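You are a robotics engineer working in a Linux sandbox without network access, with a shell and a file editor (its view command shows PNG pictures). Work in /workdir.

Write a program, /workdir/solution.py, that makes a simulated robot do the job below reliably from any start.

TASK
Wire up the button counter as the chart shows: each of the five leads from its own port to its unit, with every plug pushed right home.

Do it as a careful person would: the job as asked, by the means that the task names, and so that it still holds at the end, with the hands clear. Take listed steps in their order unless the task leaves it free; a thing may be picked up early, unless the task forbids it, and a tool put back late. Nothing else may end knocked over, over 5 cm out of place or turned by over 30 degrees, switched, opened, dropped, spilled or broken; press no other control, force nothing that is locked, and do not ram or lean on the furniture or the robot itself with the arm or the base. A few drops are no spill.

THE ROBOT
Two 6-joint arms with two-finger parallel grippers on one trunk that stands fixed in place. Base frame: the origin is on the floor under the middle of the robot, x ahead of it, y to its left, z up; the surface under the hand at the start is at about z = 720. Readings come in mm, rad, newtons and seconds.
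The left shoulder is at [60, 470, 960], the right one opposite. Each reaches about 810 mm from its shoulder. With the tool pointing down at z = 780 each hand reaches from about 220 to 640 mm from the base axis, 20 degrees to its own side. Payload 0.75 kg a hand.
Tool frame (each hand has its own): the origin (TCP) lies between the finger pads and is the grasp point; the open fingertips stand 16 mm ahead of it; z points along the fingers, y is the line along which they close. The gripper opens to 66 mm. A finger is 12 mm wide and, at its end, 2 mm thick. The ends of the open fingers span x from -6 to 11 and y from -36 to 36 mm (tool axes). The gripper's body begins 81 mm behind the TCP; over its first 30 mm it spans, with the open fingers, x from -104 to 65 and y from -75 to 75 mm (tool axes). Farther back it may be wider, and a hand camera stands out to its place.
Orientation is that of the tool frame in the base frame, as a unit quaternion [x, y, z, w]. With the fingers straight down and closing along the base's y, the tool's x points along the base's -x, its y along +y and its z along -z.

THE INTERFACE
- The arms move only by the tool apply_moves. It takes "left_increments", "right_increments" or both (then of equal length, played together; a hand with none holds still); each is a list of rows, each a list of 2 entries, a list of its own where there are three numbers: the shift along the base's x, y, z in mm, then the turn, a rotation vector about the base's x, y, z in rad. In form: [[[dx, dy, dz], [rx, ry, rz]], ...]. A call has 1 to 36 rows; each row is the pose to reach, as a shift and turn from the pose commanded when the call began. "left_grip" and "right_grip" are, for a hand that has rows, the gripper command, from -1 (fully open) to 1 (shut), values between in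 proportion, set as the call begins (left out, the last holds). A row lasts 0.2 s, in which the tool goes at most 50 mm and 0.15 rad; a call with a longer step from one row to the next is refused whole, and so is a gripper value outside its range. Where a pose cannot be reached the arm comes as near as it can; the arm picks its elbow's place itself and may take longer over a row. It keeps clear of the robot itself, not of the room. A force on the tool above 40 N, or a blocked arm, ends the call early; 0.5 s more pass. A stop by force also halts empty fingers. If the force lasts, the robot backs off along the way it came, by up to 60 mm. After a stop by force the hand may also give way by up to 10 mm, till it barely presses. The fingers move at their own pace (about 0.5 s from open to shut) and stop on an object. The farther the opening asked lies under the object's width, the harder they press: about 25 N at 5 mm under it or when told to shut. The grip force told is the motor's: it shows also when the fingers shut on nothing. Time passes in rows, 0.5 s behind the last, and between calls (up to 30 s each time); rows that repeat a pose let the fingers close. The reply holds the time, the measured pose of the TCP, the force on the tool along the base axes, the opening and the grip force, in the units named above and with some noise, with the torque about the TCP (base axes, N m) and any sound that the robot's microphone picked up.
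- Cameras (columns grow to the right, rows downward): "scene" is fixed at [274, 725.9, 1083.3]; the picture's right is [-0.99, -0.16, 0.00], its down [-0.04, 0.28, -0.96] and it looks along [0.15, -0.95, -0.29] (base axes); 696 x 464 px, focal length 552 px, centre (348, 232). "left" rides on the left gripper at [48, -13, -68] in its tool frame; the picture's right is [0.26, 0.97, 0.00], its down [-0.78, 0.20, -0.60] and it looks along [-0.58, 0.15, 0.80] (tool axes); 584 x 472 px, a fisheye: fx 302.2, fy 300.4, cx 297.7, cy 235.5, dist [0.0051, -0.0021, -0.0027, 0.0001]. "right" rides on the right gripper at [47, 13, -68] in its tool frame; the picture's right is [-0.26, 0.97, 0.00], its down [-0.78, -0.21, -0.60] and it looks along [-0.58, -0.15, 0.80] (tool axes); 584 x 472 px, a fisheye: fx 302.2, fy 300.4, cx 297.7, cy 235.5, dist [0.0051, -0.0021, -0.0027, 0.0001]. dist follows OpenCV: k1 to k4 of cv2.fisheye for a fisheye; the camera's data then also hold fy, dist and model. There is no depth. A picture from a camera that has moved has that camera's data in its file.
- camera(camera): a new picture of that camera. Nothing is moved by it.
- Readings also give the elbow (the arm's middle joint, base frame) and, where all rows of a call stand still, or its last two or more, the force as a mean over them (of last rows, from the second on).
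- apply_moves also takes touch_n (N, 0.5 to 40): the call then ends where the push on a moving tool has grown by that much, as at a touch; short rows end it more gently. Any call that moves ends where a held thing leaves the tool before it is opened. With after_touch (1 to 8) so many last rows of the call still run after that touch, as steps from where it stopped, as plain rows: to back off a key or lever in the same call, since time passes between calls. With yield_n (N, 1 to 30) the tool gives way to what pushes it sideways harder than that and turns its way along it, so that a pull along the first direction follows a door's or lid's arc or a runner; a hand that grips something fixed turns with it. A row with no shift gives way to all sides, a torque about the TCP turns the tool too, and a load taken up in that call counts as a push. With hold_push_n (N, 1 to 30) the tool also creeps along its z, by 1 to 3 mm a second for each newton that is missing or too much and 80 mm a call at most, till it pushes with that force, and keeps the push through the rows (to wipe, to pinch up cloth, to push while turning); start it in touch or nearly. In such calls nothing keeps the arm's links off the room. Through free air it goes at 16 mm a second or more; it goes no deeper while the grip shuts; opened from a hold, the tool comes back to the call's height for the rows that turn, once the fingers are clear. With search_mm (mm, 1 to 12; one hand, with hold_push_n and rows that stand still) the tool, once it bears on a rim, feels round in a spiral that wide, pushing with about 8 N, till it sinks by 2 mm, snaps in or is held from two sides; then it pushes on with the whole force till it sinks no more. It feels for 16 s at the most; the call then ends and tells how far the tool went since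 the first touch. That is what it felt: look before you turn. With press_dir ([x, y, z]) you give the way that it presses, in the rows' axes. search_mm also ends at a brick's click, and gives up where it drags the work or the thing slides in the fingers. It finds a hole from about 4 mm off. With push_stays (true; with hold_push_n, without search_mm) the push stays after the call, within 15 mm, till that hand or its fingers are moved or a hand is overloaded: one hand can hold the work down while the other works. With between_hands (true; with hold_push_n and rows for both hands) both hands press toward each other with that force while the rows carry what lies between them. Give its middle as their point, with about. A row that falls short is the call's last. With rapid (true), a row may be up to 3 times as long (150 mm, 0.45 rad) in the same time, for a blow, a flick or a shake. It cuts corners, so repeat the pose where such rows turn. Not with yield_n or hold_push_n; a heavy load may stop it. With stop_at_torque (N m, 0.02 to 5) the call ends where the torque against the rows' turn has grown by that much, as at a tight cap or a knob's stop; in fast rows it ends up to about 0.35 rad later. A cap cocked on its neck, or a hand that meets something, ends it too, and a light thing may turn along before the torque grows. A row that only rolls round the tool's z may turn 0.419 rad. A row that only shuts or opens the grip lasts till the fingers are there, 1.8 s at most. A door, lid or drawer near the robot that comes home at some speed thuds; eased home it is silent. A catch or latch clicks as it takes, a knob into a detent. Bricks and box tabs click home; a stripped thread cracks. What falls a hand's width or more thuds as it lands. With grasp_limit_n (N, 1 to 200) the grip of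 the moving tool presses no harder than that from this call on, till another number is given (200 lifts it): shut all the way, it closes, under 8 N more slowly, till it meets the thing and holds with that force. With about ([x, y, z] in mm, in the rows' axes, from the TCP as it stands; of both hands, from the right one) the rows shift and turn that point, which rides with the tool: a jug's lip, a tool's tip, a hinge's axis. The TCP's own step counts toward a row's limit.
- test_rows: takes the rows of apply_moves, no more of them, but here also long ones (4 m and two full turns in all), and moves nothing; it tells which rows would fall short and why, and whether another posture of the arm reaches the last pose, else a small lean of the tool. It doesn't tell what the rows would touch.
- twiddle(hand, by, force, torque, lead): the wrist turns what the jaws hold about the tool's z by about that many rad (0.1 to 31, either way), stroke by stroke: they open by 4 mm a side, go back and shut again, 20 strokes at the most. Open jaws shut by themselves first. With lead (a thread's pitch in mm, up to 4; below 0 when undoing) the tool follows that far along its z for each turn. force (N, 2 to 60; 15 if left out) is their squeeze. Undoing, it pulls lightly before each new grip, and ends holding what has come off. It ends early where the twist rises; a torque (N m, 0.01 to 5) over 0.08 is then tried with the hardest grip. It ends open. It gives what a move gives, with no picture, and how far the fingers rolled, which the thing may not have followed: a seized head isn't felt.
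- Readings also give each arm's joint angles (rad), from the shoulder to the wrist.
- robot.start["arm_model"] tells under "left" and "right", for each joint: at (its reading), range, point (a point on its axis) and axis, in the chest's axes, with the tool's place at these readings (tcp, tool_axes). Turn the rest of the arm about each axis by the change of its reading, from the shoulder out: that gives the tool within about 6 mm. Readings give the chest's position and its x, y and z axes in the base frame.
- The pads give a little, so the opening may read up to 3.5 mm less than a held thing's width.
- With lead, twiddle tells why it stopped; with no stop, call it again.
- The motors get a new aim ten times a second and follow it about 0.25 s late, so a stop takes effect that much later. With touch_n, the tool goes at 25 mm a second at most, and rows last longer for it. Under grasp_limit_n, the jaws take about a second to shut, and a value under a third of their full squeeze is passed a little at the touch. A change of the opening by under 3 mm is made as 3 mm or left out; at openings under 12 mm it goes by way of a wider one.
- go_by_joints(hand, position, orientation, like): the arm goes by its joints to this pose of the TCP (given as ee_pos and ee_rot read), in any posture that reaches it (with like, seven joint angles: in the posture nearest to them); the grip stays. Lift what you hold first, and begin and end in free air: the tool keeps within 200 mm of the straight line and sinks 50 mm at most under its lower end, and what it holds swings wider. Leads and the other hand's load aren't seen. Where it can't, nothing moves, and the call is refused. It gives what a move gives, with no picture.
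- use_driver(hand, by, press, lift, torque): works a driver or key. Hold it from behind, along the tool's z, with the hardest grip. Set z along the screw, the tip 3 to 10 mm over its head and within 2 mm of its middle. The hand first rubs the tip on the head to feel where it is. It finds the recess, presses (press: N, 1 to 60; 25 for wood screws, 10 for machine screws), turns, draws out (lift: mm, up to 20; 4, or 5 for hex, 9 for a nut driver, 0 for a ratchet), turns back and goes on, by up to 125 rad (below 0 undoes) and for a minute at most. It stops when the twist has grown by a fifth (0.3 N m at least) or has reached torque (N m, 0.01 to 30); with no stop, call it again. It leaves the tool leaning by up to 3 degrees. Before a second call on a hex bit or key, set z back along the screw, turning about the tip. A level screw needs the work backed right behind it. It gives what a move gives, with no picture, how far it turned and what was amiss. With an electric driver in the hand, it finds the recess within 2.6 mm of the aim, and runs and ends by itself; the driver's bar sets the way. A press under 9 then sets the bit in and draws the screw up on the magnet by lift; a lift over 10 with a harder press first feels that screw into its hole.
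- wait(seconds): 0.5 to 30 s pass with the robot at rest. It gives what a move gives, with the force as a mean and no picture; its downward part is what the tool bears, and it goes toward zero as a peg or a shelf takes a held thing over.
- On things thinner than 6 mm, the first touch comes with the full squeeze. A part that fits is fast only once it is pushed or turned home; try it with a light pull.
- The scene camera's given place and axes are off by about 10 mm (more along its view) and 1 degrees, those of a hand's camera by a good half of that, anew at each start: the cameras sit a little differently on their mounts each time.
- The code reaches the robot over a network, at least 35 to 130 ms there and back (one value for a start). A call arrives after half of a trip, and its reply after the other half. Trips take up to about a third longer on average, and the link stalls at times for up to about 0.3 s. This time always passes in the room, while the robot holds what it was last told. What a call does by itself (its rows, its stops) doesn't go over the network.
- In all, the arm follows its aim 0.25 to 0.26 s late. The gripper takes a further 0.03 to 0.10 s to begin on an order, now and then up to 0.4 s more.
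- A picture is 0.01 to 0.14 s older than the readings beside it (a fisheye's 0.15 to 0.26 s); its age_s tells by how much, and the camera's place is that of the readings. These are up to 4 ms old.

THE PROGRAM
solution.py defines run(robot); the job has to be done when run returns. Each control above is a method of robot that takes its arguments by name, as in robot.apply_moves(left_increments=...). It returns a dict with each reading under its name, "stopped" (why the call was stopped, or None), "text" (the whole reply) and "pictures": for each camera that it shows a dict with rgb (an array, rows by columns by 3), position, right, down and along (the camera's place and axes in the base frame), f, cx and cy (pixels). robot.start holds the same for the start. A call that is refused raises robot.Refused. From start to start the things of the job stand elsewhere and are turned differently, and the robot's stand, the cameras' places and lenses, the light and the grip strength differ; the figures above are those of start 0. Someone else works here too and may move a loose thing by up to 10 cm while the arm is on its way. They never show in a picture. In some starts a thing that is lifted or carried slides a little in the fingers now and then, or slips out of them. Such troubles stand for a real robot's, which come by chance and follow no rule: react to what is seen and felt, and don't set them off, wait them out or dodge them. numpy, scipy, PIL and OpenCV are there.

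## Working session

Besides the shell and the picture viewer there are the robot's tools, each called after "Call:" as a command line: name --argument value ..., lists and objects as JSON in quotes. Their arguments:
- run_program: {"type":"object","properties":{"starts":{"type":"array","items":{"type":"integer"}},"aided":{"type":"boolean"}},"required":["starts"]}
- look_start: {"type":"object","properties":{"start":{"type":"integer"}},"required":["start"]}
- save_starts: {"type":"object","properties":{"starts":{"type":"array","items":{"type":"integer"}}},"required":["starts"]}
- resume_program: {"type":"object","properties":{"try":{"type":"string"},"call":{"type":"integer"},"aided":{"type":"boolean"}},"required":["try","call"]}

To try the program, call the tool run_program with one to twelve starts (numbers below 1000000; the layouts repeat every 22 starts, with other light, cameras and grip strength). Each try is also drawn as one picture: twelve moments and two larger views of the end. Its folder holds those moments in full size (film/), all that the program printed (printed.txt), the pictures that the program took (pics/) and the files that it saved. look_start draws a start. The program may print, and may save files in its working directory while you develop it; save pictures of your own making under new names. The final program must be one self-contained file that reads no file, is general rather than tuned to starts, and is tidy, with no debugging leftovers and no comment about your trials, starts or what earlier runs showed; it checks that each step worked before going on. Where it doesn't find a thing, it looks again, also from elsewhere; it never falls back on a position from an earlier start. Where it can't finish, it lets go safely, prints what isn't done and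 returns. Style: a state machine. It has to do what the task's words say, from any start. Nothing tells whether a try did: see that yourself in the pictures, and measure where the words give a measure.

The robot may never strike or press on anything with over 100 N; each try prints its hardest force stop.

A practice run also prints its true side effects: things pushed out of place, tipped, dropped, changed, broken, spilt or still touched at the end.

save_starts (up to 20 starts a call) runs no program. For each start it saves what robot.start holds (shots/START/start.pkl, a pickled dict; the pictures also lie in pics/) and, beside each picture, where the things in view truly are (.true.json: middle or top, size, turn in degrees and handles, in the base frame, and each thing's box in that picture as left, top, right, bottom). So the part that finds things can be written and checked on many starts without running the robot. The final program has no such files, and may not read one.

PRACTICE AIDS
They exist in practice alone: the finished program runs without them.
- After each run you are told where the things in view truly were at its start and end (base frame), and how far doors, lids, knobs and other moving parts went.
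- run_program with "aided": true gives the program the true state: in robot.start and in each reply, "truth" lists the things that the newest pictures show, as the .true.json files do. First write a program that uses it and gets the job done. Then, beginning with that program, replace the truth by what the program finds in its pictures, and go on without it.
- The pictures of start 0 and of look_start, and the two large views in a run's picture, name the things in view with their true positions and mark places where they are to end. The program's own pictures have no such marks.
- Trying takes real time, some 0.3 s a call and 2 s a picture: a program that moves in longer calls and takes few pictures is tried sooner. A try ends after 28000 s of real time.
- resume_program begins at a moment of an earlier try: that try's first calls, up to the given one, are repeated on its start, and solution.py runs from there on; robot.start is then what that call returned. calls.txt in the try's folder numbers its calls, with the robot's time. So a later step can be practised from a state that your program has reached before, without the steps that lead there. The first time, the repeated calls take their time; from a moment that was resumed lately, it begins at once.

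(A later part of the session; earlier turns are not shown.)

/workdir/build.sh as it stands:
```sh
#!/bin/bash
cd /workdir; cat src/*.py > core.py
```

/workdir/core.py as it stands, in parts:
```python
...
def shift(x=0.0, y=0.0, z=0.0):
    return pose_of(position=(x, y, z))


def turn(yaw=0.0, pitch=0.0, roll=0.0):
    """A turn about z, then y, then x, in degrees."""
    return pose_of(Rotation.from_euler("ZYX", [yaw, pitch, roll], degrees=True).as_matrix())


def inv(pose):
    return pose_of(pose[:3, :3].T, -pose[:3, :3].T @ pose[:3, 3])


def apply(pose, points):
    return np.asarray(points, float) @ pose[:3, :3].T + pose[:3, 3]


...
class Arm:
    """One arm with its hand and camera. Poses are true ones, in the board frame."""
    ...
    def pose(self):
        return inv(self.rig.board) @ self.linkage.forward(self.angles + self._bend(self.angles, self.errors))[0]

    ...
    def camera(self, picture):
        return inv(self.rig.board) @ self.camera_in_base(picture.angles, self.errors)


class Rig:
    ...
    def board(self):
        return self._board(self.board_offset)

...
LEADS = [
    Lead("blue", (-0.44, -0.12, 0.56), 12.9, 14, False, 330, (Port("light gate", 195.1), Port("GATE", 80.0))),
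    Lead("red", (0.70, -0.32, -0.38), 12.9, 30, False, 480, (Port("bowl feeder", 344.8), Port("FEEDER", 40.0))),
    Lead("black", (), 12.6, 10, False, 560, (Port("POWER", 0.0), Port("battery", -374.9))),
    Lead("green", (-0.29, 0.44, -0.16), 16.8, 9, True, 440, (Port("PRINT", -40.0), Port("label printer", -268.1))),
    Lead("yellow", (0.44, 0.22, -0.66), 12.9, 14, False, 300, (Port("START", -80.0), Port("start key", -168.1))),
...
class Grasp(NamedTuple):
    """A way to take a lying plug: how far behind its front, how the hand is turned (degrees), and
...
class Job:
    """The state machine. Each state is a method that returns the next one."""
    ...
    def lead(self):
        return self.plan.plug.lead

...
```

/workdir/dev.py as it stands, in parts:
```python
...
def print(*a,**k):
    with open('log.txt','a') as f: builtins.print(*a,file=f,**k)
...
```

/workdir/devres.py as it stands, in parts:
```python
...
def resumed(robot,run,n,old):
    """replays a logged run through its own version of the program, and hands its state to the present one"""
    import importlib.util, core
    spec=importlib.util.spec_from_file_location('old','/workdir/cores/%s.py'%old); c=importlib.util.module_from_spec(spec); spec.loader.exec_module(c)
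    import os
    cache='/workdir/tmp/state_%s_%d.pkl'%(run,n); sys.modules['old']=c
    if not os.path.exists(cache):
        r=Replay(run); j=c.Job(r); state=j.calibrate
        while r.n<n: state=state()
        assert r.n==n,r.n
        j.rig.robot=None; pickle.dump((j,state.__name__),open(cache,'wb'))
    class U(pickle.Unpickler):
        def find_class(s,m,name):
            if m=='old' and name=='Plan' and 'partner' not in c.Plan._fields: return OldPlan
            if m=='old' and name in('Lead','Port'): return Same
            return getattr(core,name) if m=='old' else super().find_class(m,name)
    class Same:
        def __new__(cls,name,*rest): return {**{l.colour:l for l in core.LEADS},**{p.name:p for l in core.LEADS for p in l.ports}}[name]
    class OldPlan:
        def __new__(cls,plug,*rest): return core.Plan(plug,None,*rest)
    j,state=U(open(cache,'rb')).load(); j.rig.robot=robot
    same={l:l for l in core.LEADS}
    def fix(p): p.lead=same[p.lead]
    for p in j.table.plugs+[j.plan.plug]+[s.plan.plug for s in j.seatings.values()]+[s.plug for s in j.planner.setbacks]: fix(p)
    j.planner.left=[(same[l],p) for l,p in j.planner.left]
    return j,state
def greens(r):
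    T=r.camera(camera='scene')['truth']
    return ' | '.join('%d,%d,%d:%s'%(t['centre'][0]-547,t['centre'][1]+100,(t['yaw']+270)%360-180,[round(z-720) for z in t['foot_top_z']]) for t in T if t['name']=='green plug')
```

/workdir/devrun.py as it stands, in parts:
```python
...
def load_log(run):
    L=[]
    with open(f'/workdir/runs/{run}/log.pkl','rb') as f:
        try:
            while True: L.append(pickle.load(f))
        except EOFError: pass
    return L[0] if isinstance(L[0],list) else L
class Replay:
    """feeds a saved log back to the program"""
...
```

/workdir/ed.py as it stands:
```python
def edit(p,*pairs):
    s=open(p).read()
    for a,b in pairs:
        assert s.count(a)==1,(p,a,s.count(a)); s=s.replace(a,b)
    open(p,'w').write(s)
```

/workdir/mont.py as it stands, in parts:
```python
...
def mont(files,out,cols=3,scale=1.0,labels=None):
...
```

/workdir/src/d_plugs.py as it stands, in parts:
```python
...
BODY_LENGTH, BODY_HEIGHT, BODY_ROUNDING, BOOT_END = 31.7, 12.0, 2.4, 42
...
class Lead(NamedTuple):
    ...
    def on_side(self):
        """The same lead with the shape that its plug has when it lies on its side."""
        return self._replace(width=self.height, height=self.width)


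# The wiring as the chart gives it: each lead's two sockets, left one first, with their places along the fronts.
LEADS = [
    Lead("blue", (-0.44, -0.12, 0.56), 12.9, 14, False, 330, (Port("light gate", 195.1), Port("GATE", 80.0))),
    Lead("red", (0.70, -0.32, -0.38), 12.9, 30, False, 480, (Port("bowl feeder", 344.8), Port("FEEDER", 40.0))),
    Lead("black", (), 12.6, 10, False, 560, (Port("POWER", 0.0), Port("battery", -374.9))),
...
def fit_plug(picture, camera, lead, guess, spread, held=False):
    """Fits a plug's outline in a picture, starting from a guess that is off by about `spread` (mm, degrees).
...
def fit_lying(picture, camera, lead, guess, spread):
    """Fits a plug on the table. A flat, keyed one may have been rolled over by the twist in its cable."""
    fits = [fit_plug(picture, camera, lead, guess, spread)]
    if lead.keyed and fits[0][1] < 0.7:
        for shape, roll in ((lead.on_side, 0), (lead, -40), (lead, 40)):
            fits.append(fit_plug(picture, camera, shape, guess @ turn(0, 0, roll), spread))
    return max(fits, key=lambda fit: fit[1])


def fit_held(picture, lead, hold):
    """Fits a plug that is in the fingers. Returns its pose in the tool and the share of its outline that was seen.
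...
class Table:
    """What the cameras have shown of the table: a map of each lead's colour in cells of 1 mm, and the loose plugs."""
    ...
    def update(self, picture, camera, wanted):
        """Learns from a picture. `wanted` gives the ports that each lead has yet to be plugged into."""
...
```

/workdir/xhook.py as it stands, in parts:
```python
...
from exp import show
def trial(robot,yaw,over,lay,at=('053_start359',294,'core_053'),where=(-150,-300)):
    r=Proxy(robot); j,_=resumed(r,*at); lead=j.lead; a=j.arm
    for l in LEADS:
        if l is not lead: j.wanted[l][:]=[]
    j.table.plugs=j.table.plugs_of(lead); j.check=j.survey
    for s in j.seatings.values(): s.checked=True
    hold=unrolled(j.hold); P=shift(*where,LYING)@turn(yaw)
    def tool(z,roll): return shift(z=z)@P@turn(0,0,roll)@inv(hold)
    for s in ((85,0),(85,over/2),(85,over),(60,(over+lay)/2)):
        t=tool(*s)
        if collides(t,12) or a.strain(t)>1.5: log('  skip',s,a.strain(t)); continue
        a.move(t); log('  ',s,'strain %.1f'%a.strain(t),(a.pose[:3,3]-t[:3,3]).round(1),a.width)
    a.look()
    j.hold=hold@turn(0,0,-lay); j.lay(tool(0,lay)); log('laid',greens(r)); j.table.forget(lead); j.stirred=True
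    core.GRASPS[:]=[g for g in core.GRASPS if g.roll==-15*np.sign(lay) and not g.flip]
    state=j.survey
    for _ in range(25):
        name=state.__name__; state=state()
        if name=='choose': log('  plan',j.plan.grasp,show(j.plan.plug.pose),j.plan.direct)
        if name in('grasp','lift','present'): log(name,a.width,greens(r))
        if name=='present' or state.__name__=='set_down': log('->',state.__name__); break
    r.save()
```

```bash
cd /workdir && cat runs/059_start359/log.txt | cut -c1-200; python - <<'E'
from devrun import *; from mont import mont
ims=[];lab=[]
for run in ('058_start359','059_start359'):
    L=load_log(run); k=[n for n,l in enumerate(L) if l[0]=='camera' and l[1]['camera']!='scene']
    for n in k[:2]+k[-3:-1]: ims.append(L[n][2]['pictures'][L[n][1]['camera']]['rgb'][:350,40:550,::-1].copy()); lab.append('%s %d'%(run[:3],n))
mont(ims,'/workdir/tmp/pv.png',4,0.7,lab)
E
```

```text
   (85, 0) strain 0.2 [1.9 1.2 0. ] 10.7
   (85, -47.5) strain 0.0 [ 1.2  1.4 -0.5] 10.7
   (85, -95) strain 0.6 [ 1.4  1.1 -0.8] 10.7
   (60, -71.5) strain 0.0 [-0.2  1.6 -1.2] 10.7
laid -17,-40,0:[40, 53] | -167,-333,160:[0, 17]
  plan Grasp(back=15, lean=11, roll=0, flip=0, clear=0.7) [-137.2 -371.3  -39.1  -92.8   -0.6    0.4] False
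  plan Grasp(back=15, lean=11, roll=0, flip=0, clear=0.7) [-137.2 -371.3  -39.1  -92.8   -0.6    0.4] False
  plan Grasp(back=15, lean=11, roll=0, flip=0, clear=0.7) [-137.2 -371.3  -39.1  -92.8   -0.6    0.4] False
  plan Grasp(back=15, lean=11, roll=0, flip=0, clear=0.7) [-137.2 -371.3  -39.1  -92.8   -0.6    0.4] False
  plan Grasp(back=15, lean=11, roll=0, flip=0, clear=0.7) [-137.2 -371.3  -39.1  -92.8   -0.6    0.4] False
  plan Grasp(back=15, lean=11, roll=0, flip=0, clear=0.7) [-137.2 -371.3  -39.1  -92.8   -0.6    0.4] False
  plan Grasp(back=15, lean=11, roll=0, flip=0, clear=0.7) [-137.2 -371.3  -39.1  -92.8   -0.6    0.4] False
  plan Grasp(back=15, lean=11, roll=0, flip=0, clear=0.7) [-137.2 -371.3  -39.1  -92.8   -0.6    0.4] False
  plan Grasp(back=15, lean=11, roll=0, flip=0, clear=0.7) [-137.2 -371.3  -39.1  -92.8   -0.6    0.4] False
  plan Grasp(back=15, lean=11, roll=0, flip=0, clear=0.7) [-137.2 -371.3  -39.1  -92.8   -0.6    0.4] False
  plan Grasp(back=15, lean=11, roll=0, flip=0, clear=0.7) [-137.2 -371.3  -39.1  -92.8   -0.6    0.4] False
  plan Grasp(back=15, lean=11, roll=0, flip=0, clear=0.7) [-137.2 -371.3  -39.1  -92.8   -0.6    0.4] False
```

View /workdir/tmp/pv.png

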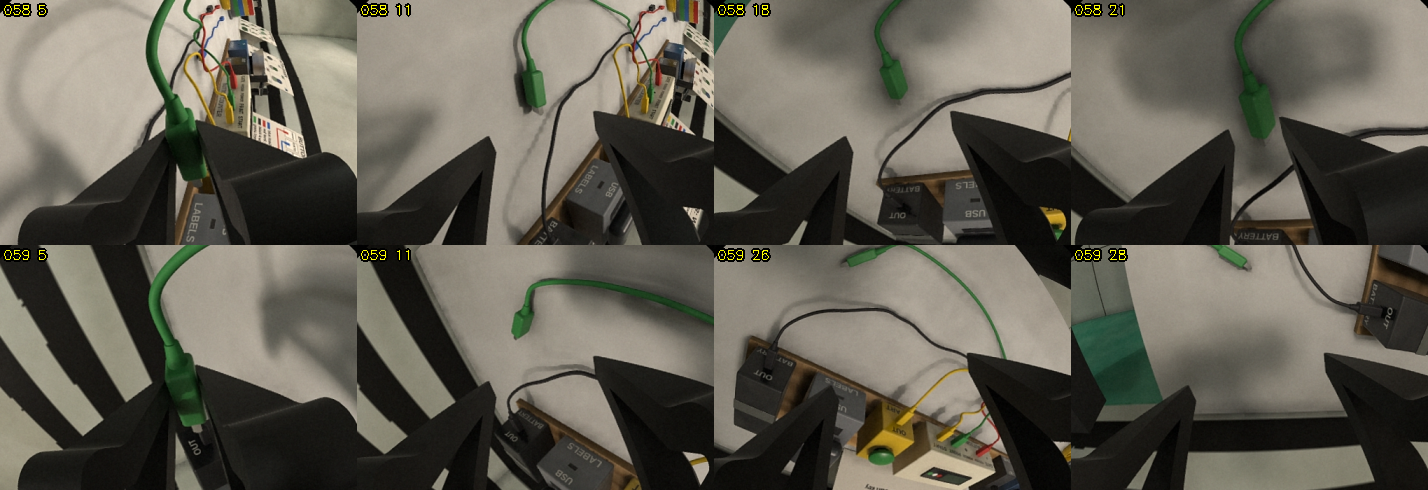

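```bash
cd /workdir && python - <<'E'
from ed import edit
edit('xhook.py',("def trial(robot,yaw,over,lay,","def trial(robot,yaw,over,lay,pre=0,"),
("    def tool(z,roll): return shift(z=z)@P@turn(0,0,roll)@inv(hold)\n    for s in ((85,0),(85,over/2),(85,over),(60,(over+lay)/2)):",
 "    def tool(z,roll,y=0): return shift(z=z)@P@shift(-42)@turn(y,0,roll)@shift(42)@inv(hold)\n    for s in ((45,pre,-60-yaw),(45,pre,0),(70,over/2),(70,over),(60,(over+lay)/2)):"),
("if g.roll==-15*np.sign(lay) and not g.flip]","if g.roll in (15*np.sign(lay),15*np.sign(lay)*2/3) and not g.flip]"),
("if name=='choose': log(","if name=='choose' and state.__name__=='survey': log('no plan'); break\n        if name=='choose': log("))
E
cat > solution.py <<'E'
import sys; sys.path.insert(0,'/workdir')
import xhook
def run(robot): xhook.trial(robot,35,80,48,-50,where=(-150,-335))
E
python - <<'E'
from core import *
import numpy as np
# which sign of Grasp.roll meets a plug that was tipped by +45 from its side
for g in (20,-20):
    T=Grasp(15,11,g,0,0.7).tool(LEADS[3],shift(-15)); wide=(turn(0,0,90+45))[:3,1]
    print(g, np.degrees(np.arccos(abs(T[:3,1]@wide))))
E
```

```text
20 65.0
-20 25.000000000000018
```

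```bash
cd /workdir && sed -i 's/if g.roll in (15\*np.sign(lay),15\*np.sign(lay)\*2\/3)/if g.roll in (-15*np.sign(lay),-20*np.sign(lay))/' xhook.py && grep -n GRASPS xhook.py && cat > hookpics.py <<'E'
import sys; from devrun import *; from mont import mont
ims=[];lab=[]
for run in sys.argv[1:]:
    L=load_log(run); k=[n for n,l in enumerate(L) if l[0]=='camera' and l[1]['camera']!='scene']
    for n in k[:2]+k[-3:-1]: ims.append(L[n][2]['pictures'][L[n][1]['camera']]['rgb'][:350,40:550,::-1].copy()); lab.append('%s %d'%(run[:3],n))
mont(ims,'/workdir/tmp/pv.png',4,0.7,lab)
E
```

```text
19:    core.GRASPS[:]=[g for g in core.GRASPS if g.roll in (-15*np.sign(lay),-20*np.sign(lay)) and not g.flip]
```

Call:
resume_program --try "053_start359" --call 294 --aided true

```text
start 359: the program ran to its end; ended at 516 s after 28 calls; force stops 0; side effects: count green lead b is still touched; picture: runs/060_start359/film.png
truly, at the start (base frame, mm): blue lead middle [447.0, 65.0, 722.0]; blue plug middle [451.0, 251.0, 726.0], turned -1.0 degrees; blue plug middle [443.0, -121.0, 726.0], turned 178.0 degrees; red lead middle [423.0, -22.0, 723.0]; red plug middle [416.0, 251.0, 726.0], turned 3.0 degrees; red plug middle [408.0, -295.0, 726.0], turned 177.0 degrees; black lead middle [427.0, -228.0, 722.0]; black plug middle [398.0, 73.0, 726.0], turned 5.0 degrees; black plug middle [444.0, -530.0, 726.0], turned -176.0 degrees; green lead middle [465.0, -183.0, 723.0]; green plug middle [507.0, 56.0, 726.0], turned -7.0 degrees; green plug middle [423.0, -422.0, 726.0], turned 166.0 degrees; yellow lead middle [501.0, -230.0, 723.0]; yellow plug middle [475.0, -56.0, 727.0], turned 14.0 degrees; yellow plug middle [516.0, -405.0, 726.0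], turned -174.0 degrees; new sieve middle [387.0, 390.0, 733.0], turned -90.0 degrees
truly, at the end (base frame, mm): blue lead middle [447.0, 65.0, 722.0]; blue plug middle [451.0, 251.0, 726.0], turned -2.0 degrees; blue plug middle [441.0, -121.0, 726.0], turned 177.0 degrees; red lead middle [417.0, -36.0, 734.0]; red plug middle [402.0, 193.0, 726.0], turned -11.0 degrees; red plug middle [541.0, -60.0, 766.0], turned -90.0 degrees; black lead middle [419.0, -237.0, 729.0]; black plug middle [387.0, 63.0, 726.0], turned 6.0 degrees; black plug middle [530.0, -475.0, 766.0], turned -90.0 degrees; green lead middle [388.0, -272.0, 754.0]; green plug middle [530.0, -140.0, 766.0], turned -89.0 degrees; green plug middle [363.0, -441.0, 786.0], turned 108.0 degrees; yellow lead middle [455.0, -203.0, 743.0]; yellow plug middle [533.0, -180.0, 766.0], turned -90.0 degrees; yellow plug middle [533.0, -268.0, 766.0], turned -90.0 degrees; new sieve middle [387.0, 390.0, 733.0], turned -90.0 degrees
```

```bash
cd /workdir && cat runs/060_start359/log.txt | cut -c1-200; python hookpics.py 060_start359
```

```text
   (45, -50, -95) strain 0.0 [ 1.4  1.7 -0.6] 10.7
   (45, -50, 0) strain 0.7 [0.7 1.9 0.4] 10.7
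   (70, 40.0) strain 0.0 [ 0.3  2.8 -0.3] 10.7
  skip (70, 80) 0.42981473420853233
  skip (60, 64.0) 0.00013702183066068035
laid -17,-40,0:[40, 53] | -163,-338,-163:[0, 17]
  plan Grasp(back=15, lean=4, roll=-15, flip=0, clear=0.7) [-146.4 -337.1  -40.4   14.9    1.1  -11.4] True
  plan Grasp(back=15, lean=4, roll=-15, flip=0, clear=0.7) [-147.8 -334.3  -38.2   17.    -0.5   -2.9] True
grasp 10.7 -17,-40,0:[40, 53] | -164,-337,-162:[0, 20]
lift 10.7 -17,-40,1:[40, 53] | -184,-341,-162:[56, 76]
-> set_down
```

View /workdir/tmp/pv.png

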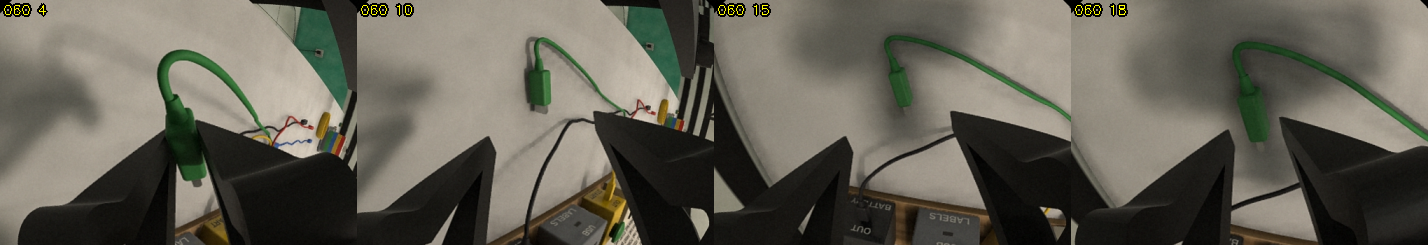

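```bash
cd /workdir && sed -i 's/(70,over\/2),(70,over),(60,(over+lay)\/2))/(90,over\/2),(90,over),(70,(over+lay)\/2))/' xhook.py && sed -i 's/xhook.trial(robot,.*/xhook.trial(robot,28,88,48,0,where=(-200,-325))/' solution.py
```

```text
(no output)
```

Call:
resume_program --try "053_start359" --call 294 --aided true

```text
start 359: the program ran to its end; ended at 512 s after 28 calls; force stops 0; side effects: count green lead b is still touched; picture: runs/061_start359/film.png
truly, at the start (base frame, mm): blue lead middle [447.0, 65.0, 722.0]; blue plug middle [451.0, 251.0, 726.0], turned -1.0 degrees; blue plug middle [443.0, -121.0, 726.0], turned 178.0 degrees; red lead middle [423.0, -22.0, 723.0]; red plug middle [416.0, 251.0, 726.0], turned 3.0 degrees; red plug middle [408.0, -295.0, 726.0], turned 177.0 degrees; black lead middle [427.0, -228.0, 722.0]; black plug middle [398.0, 73.0, 726.0], turned 5.0 degrees; black plug middle [444.0, -530.0, 726.0], turned -176.0 degrees; green lead middle [465.0, -183.0, 723.0]; green plug middle [507.0, 56.0, 726.0], turned -7.0 degrees; green plug middle [423.0, -422.0, 726.0], turned 166.0 degrees; yellow lead middle [501.0, -230.0, 723.0]; yellow plug middle [475.0, -56.0, 727.0], turned 14.0 degrees; yellow plug middle [516.0, -405.0, 726.0], turned -174.0 degrees; new sieve middle [387.0, 390.0, 733.0], turned -90.0 degrees
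truly, at the end (base frame, mm): blue lead middle [447.0, 65.0, 722.0]; blue plug middle [451.0, 251.0, 726.0], turned -2.0 degrees; blue plug middle [441.0, -121.0, 726.0], turned 177.0 degrees; red lead middle [416.0, -41.0, 734.0]; red plug middle [402.0, 183.0, 726.0], turned -9.0 degrees; red plug middle [541.0, -60.0, 766.0], turned -90.0 degrees; black lead middle [420.0, -237.0, 729.0]; black plug middle [387.0, 62.0, 726.0], turned 6.0 degrees; black plug middle [530.0, -475.0, 766.0], turned -90.0 degrees; green lead middle [368.0, -265.0, 752.0]; green plug middle [530.0, -140.0, 766.0], turned -89.0 degrees; green plug middle [313.0, -433.0, 785.0], turned 95.0 degrees; yellow lead middle [456.0, -201.0, 743.0]; yellow plug middle [533.0, -180.0, 766.0], turned -90.0 degrees; yellow plug middle [533.0, -268.0, 766.0], turned -90.0 degrees; new sieve middle [387.0, 390.0, 733.0], turned -90.0 degrees
```

```bash
cd /workdir && cat runs/061_start359/log.txt | cut -c1-200; sed -i 's/xhook.trial(robot,.*/xhook.trial(robot,25,-90,-48,0,where=(-140,-335))/' solution.py
```

```text
   (45, 0, -88) strain 0.4 [1.6 2.  0.4] 10.7
   (45, 0, 0) strain 0.9 [ 1.5 -0.1  1.2] 10.7
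   (90, 44.0) strain 0.0 [ 0.2  1.1 -1.1] 10.7
  skip (90, 88) 0.20674610156203127
  skip (70, 68.0) 0.008047949062241953
laid -17,-40,0:[40, 53] | -214,-332,6:[0, 19]
  plan Grasp(back=15, lean=4, roll=-15, flip=0, clear=0.7) [-197.9 -333.5  -39.5    3.3   -0.    -0.1] True
  plan Grasp(back=15, lean=4, roll=-15, flip=0, clear=0.7) [-198.  -331.8  -40.2    5.5    1.3  -16.1] True
grasp 10.7 -17,-40,1:[40, 53] | -214,-332,-174:[0, 20]
lift 10.7 -17,-40,1:[40, 53] | -234,-333,-175:[56, 75]
-> set_down
```

Call:
resume_program --try "053_start359" --call 294 --aided true

```text
start 359: the program ran to its end; ended at 517 s after 30 calls; force stops 0; side effects: count green lead b is still touched; picture: runs/062_start359/film.png
truly, at the start (base frame, mm): blue lead middle [447.0, 65.0, 722.0]; blue plug middle [451.0, 251.0, 726.0], turned -1.0 degrees; blue plug middle [443.0, -121.0, 726.0], turned 178.0 degrees; red lead middle [423.0, -22.0, 723.0]; red plug middle [416.0, 251.0, 726.0], turned 3.0 degrees; red plug middle [408.0, -295.0, 726.0], turned 177.0 degrees; black lead middle [427.0, -228.0, 722.0]; black plug middle [398.0, 73.0, 726.0], turned 5.0 degrees; black plug middle [444.0, -530.0, 726.0], turned -176.0 degrees; green lead middle [465.0, -183.0, 723.0]; green plug middle [507.0, 56.0, 726.0], turned -7.0 degrees; green plug middle [423.0, -422.0, 726.0], turned 166.0 degrees; yellow lead middle [501.0, -230.0, 723.0]; yellow plug middle [475.0, -56.0, 727.0], turned 14.0 degrees; yellow plug middle [516.0, -405.0, 726.0], turned -174.0 degrees; new sieve middle [387.0, 390.0, 733.0], turned -90.0 degrees
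truly, at the end (base frame, mm): blue lead middle [447.0, 65.0, 722.0]; blue plug middle [451.0, 251.0, 726.0], turned -2.0 degrees; blue plug middle [441.0, -121.0, 726.0], turned 177.0 degrees; red lead middle [418.0, -27.0, 734.0]; red plug middle [402.0, 205.0, 726.0], turned -9.0 degrees; red plug middle [541.0, -60.0, 766.0], turned -90.0 degrees; black lead middle [420.0, -237.0, 729.0]; black plug middle [387.0, 62.0, 726.0], turned 6.0 degrees; black plug middle [530.0, -475.0, 766.0], turned -90.0 degrees; green lead middle [393.0, -267.0, 756.0]; green plug middle [530.0, -140.0, 766.0], turned -90.0 degrees; green plug middle [374.0, -456.0, 785.0], turned -100.0 degrees; yellow lead middle [455.0, -202.0, 743.0]; yellow plug middle [533.0, -180.0, 766.0], turned -90.0 degrees; yellow plug middle [533.0, -268.0, 766.0], turned -90.0 degrees; new sieve middle [387.0, 390.0, 733.0], turned -90.0 degrees
```

```bash
cd /workdir && cat runs/062_start359/log.txt | cut -c1-200; python hookpics.py 061_start359 062_start359
```

```text
   (45, 0, -85) strain 0.2 [1.5 2.8 0.1] 10.7
   (45, 0, 0) strain 0.6 [-0.3 -0.5 -0.1] 10.7
   (90, -45.0) strain 0.0 [-0.1 -1.  -1.5] 10.7
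   (90, -90) strain 0.3 [-0.3 -0.2 -0.8] 10.7
   (70, -69.0) strain 0.3 [-1.6  0.2  0.2] 10.7
laid -17,-40,0:[40, 53] | -152,-357,171:[0, 18]
  plan Grasp(back=15, lean=4, roll=15, flip=0, clear=0.7) [-135.1 -361.6  -40.7   -7.9    2.7  -11.7] True
  plan Grasp(back=5, lean=4, roll=15, flip=0, clear=0.7) [-135.9 -359.5  -38.1   -9.2   -0.4   -4.9] False
grasp 10.9 -17,-40,0:[40, 53] | -152,-358,-10:[0, 20]
lift 10.9 -17,-40,0:[40, 53] | -173,-356,-10:[55, 76]
-> set_down
```

View /workdir/tmp/pv.png

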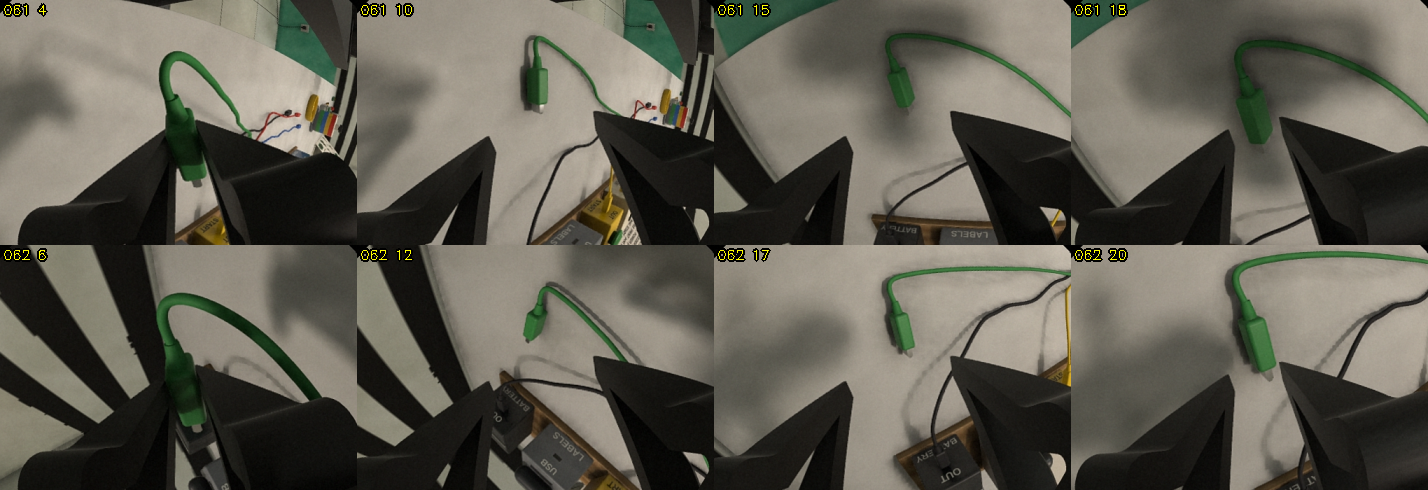

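```bash
cd /workdir && python - <<'E'
from ed import edit
edit('src/d_plugs.py',
('''    fits = [fit_plug(picture, camera, lead, guess, spread)]
    if lead.keyed and fits[0][1] < 0.7:
        for shape, roll in ((lead.on_side, 0), (lead, -40), (lead, 40)):
            fits.append(fit_plug(picture, camera, shape, guess @ turn(0, 0, roll), spread))
    return max(fits, key=lambda fit: fit[1])
''','''    fits = [fit_plug(picture, camera, lead, guess, spread)]
    if lead.keyed and fits[0][1] < 0.7:
        for roll in (90, -40, 40):
            rolled = guess @ turn(0, 0, roll)
            rise = lead.rise(rolled) - lead.rise(guess)
            fits.append(fit_plug(picture, camera, lead, shift(z=rise) @ rolled, spread))
    return max(fits, key=lambda fit: fit[1])
'''),
('''        return self._replace(width=self.height, height=self.width)
''','''        return self._replace(width=self.height, height=self.width)

    def rise(self, pose):
        """How much higher than a flat one a plug's axis lies when it is rolled as in this pose."""
        flats = np.array([self.width, self.height]) / 2 - BODY_ROUNDING
        return flats @ np.abs(pose[2, 1:3]) - flats[1]
'''))
E
./build.sh; cat > tonside.py <<'E'
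"""how the fitted roll of loose green plugs compares with their true height, over the pictures of a run"""
import sys,importlib.util; from devrun import *; import core; from core import *
from collections import Counter
run,old=sys.argv[1:3]
spec=importlib.util.spec_from_file_location('old','/workdir/cores/%s.py'%old); c=importlib.util.module_from_spec(spec); spec.loader.exec_module(c)
r=Replay(run); j=c.Job(r); lead=LEADS[3]; look0=c.Arm.look; T=Table(); out=Counter()
def look(a):
    p=look0(a); truth=r.L[r.n][2].get('truth') or []
    if len(a.sightings)>=5 and a.squeeze<5:
        cam=a.camera(p); b=j.rig.board[:3,3]; O=np.array([496.7+50*round((b[0]-497)/50),50*round(b[1]/50),765.5])
        G=[t for t in truth if t['name']=='green plug' and t['foot_top_z'][0]<722 and t['foot_top_z'][1]<742]
        if G:
            T.plugs=[]; T.update(p,cam,{l:list(l.ports) if l is lead else [] for l in LEADS})
            for g in T.plugs:
                t=min(G,key=lambda t:np.linalg.norm(np.array(t['centre'])-O-g.middle)); e=np.array(t['centre'])-O-apply(g.pose,[-16.5,0,0])
                if np.linalg.norm(e)<20:
                    roll=np.degrees(np.arccos(abs(g.pose[2,2]))); top=t['foot_top_z'][1]-720
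                    out['near' if np.linalg.norm(cam[:3,3]-g.middle)<190 else 'far','flat' if top<15 else 'side' if top in(17,18) else 'tilt',int(roll//30)*30,'ok' if np.linalg.norm(e)<4 else 'off']+=1
    return p
c.Arm.look=look; state=j.calibrate
try:
    while state and r.n<int(sys.argv[3]): state=state()
except Exception as e: print('end',r.n,repr(e)[:60])
for k in sorted(out): print(*k,out[k],end=' | ')
print()
E
(python tonside.py 053_start359 core_053 900 & python tonside.py 036_start271 core_036 700; wait; python tonside.py 053_start348 core_053 900 & python tonside.py 053_start334 core_053 900; wait)
```

```text
far flat 0 ok 10 | far flat 60 ok 3 | far side 0 off 2 | far side 0 ok 5 | far side 60 off 2 | far side 60 ok 6 | far tilt 0 off 5 | far tilt 0 ok 6 | far tilt 30 off 1 | far tilt 60 off 4 | far tilt 60 ok 4 | near flat 0 ok 2 | near side 60 off 4 | near side 60 ok 15 | near tilt 0 off 5 | near tilt 30 off 1 | near tilt 60 off 5 | near tilt 60 ok 12 | 
far flat 0 ok 4 | far flat 60 ok 2 | far side 0 off 5 | far side 0 ok 20 | far side 60 off 7 | far side 60 ok 26 | near flat 0 ok 1 | near side 0 off 8 | near side 0 ok 1 | near side 30 ok 2 | near side 60 off 5 | near side 60 ok 17 | 
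far flat 0 off 1 | far flat 0 ok 28 | far flat 30 ok 3 | near flat 0 ok 17 | 
far flat 0 ok 12 | far flat 30 ok 1 | far side 0 ok 9 | far tilt 0 ok 1 | near flat 0 ok 8 | near tilt 0 ok 2 | 
```

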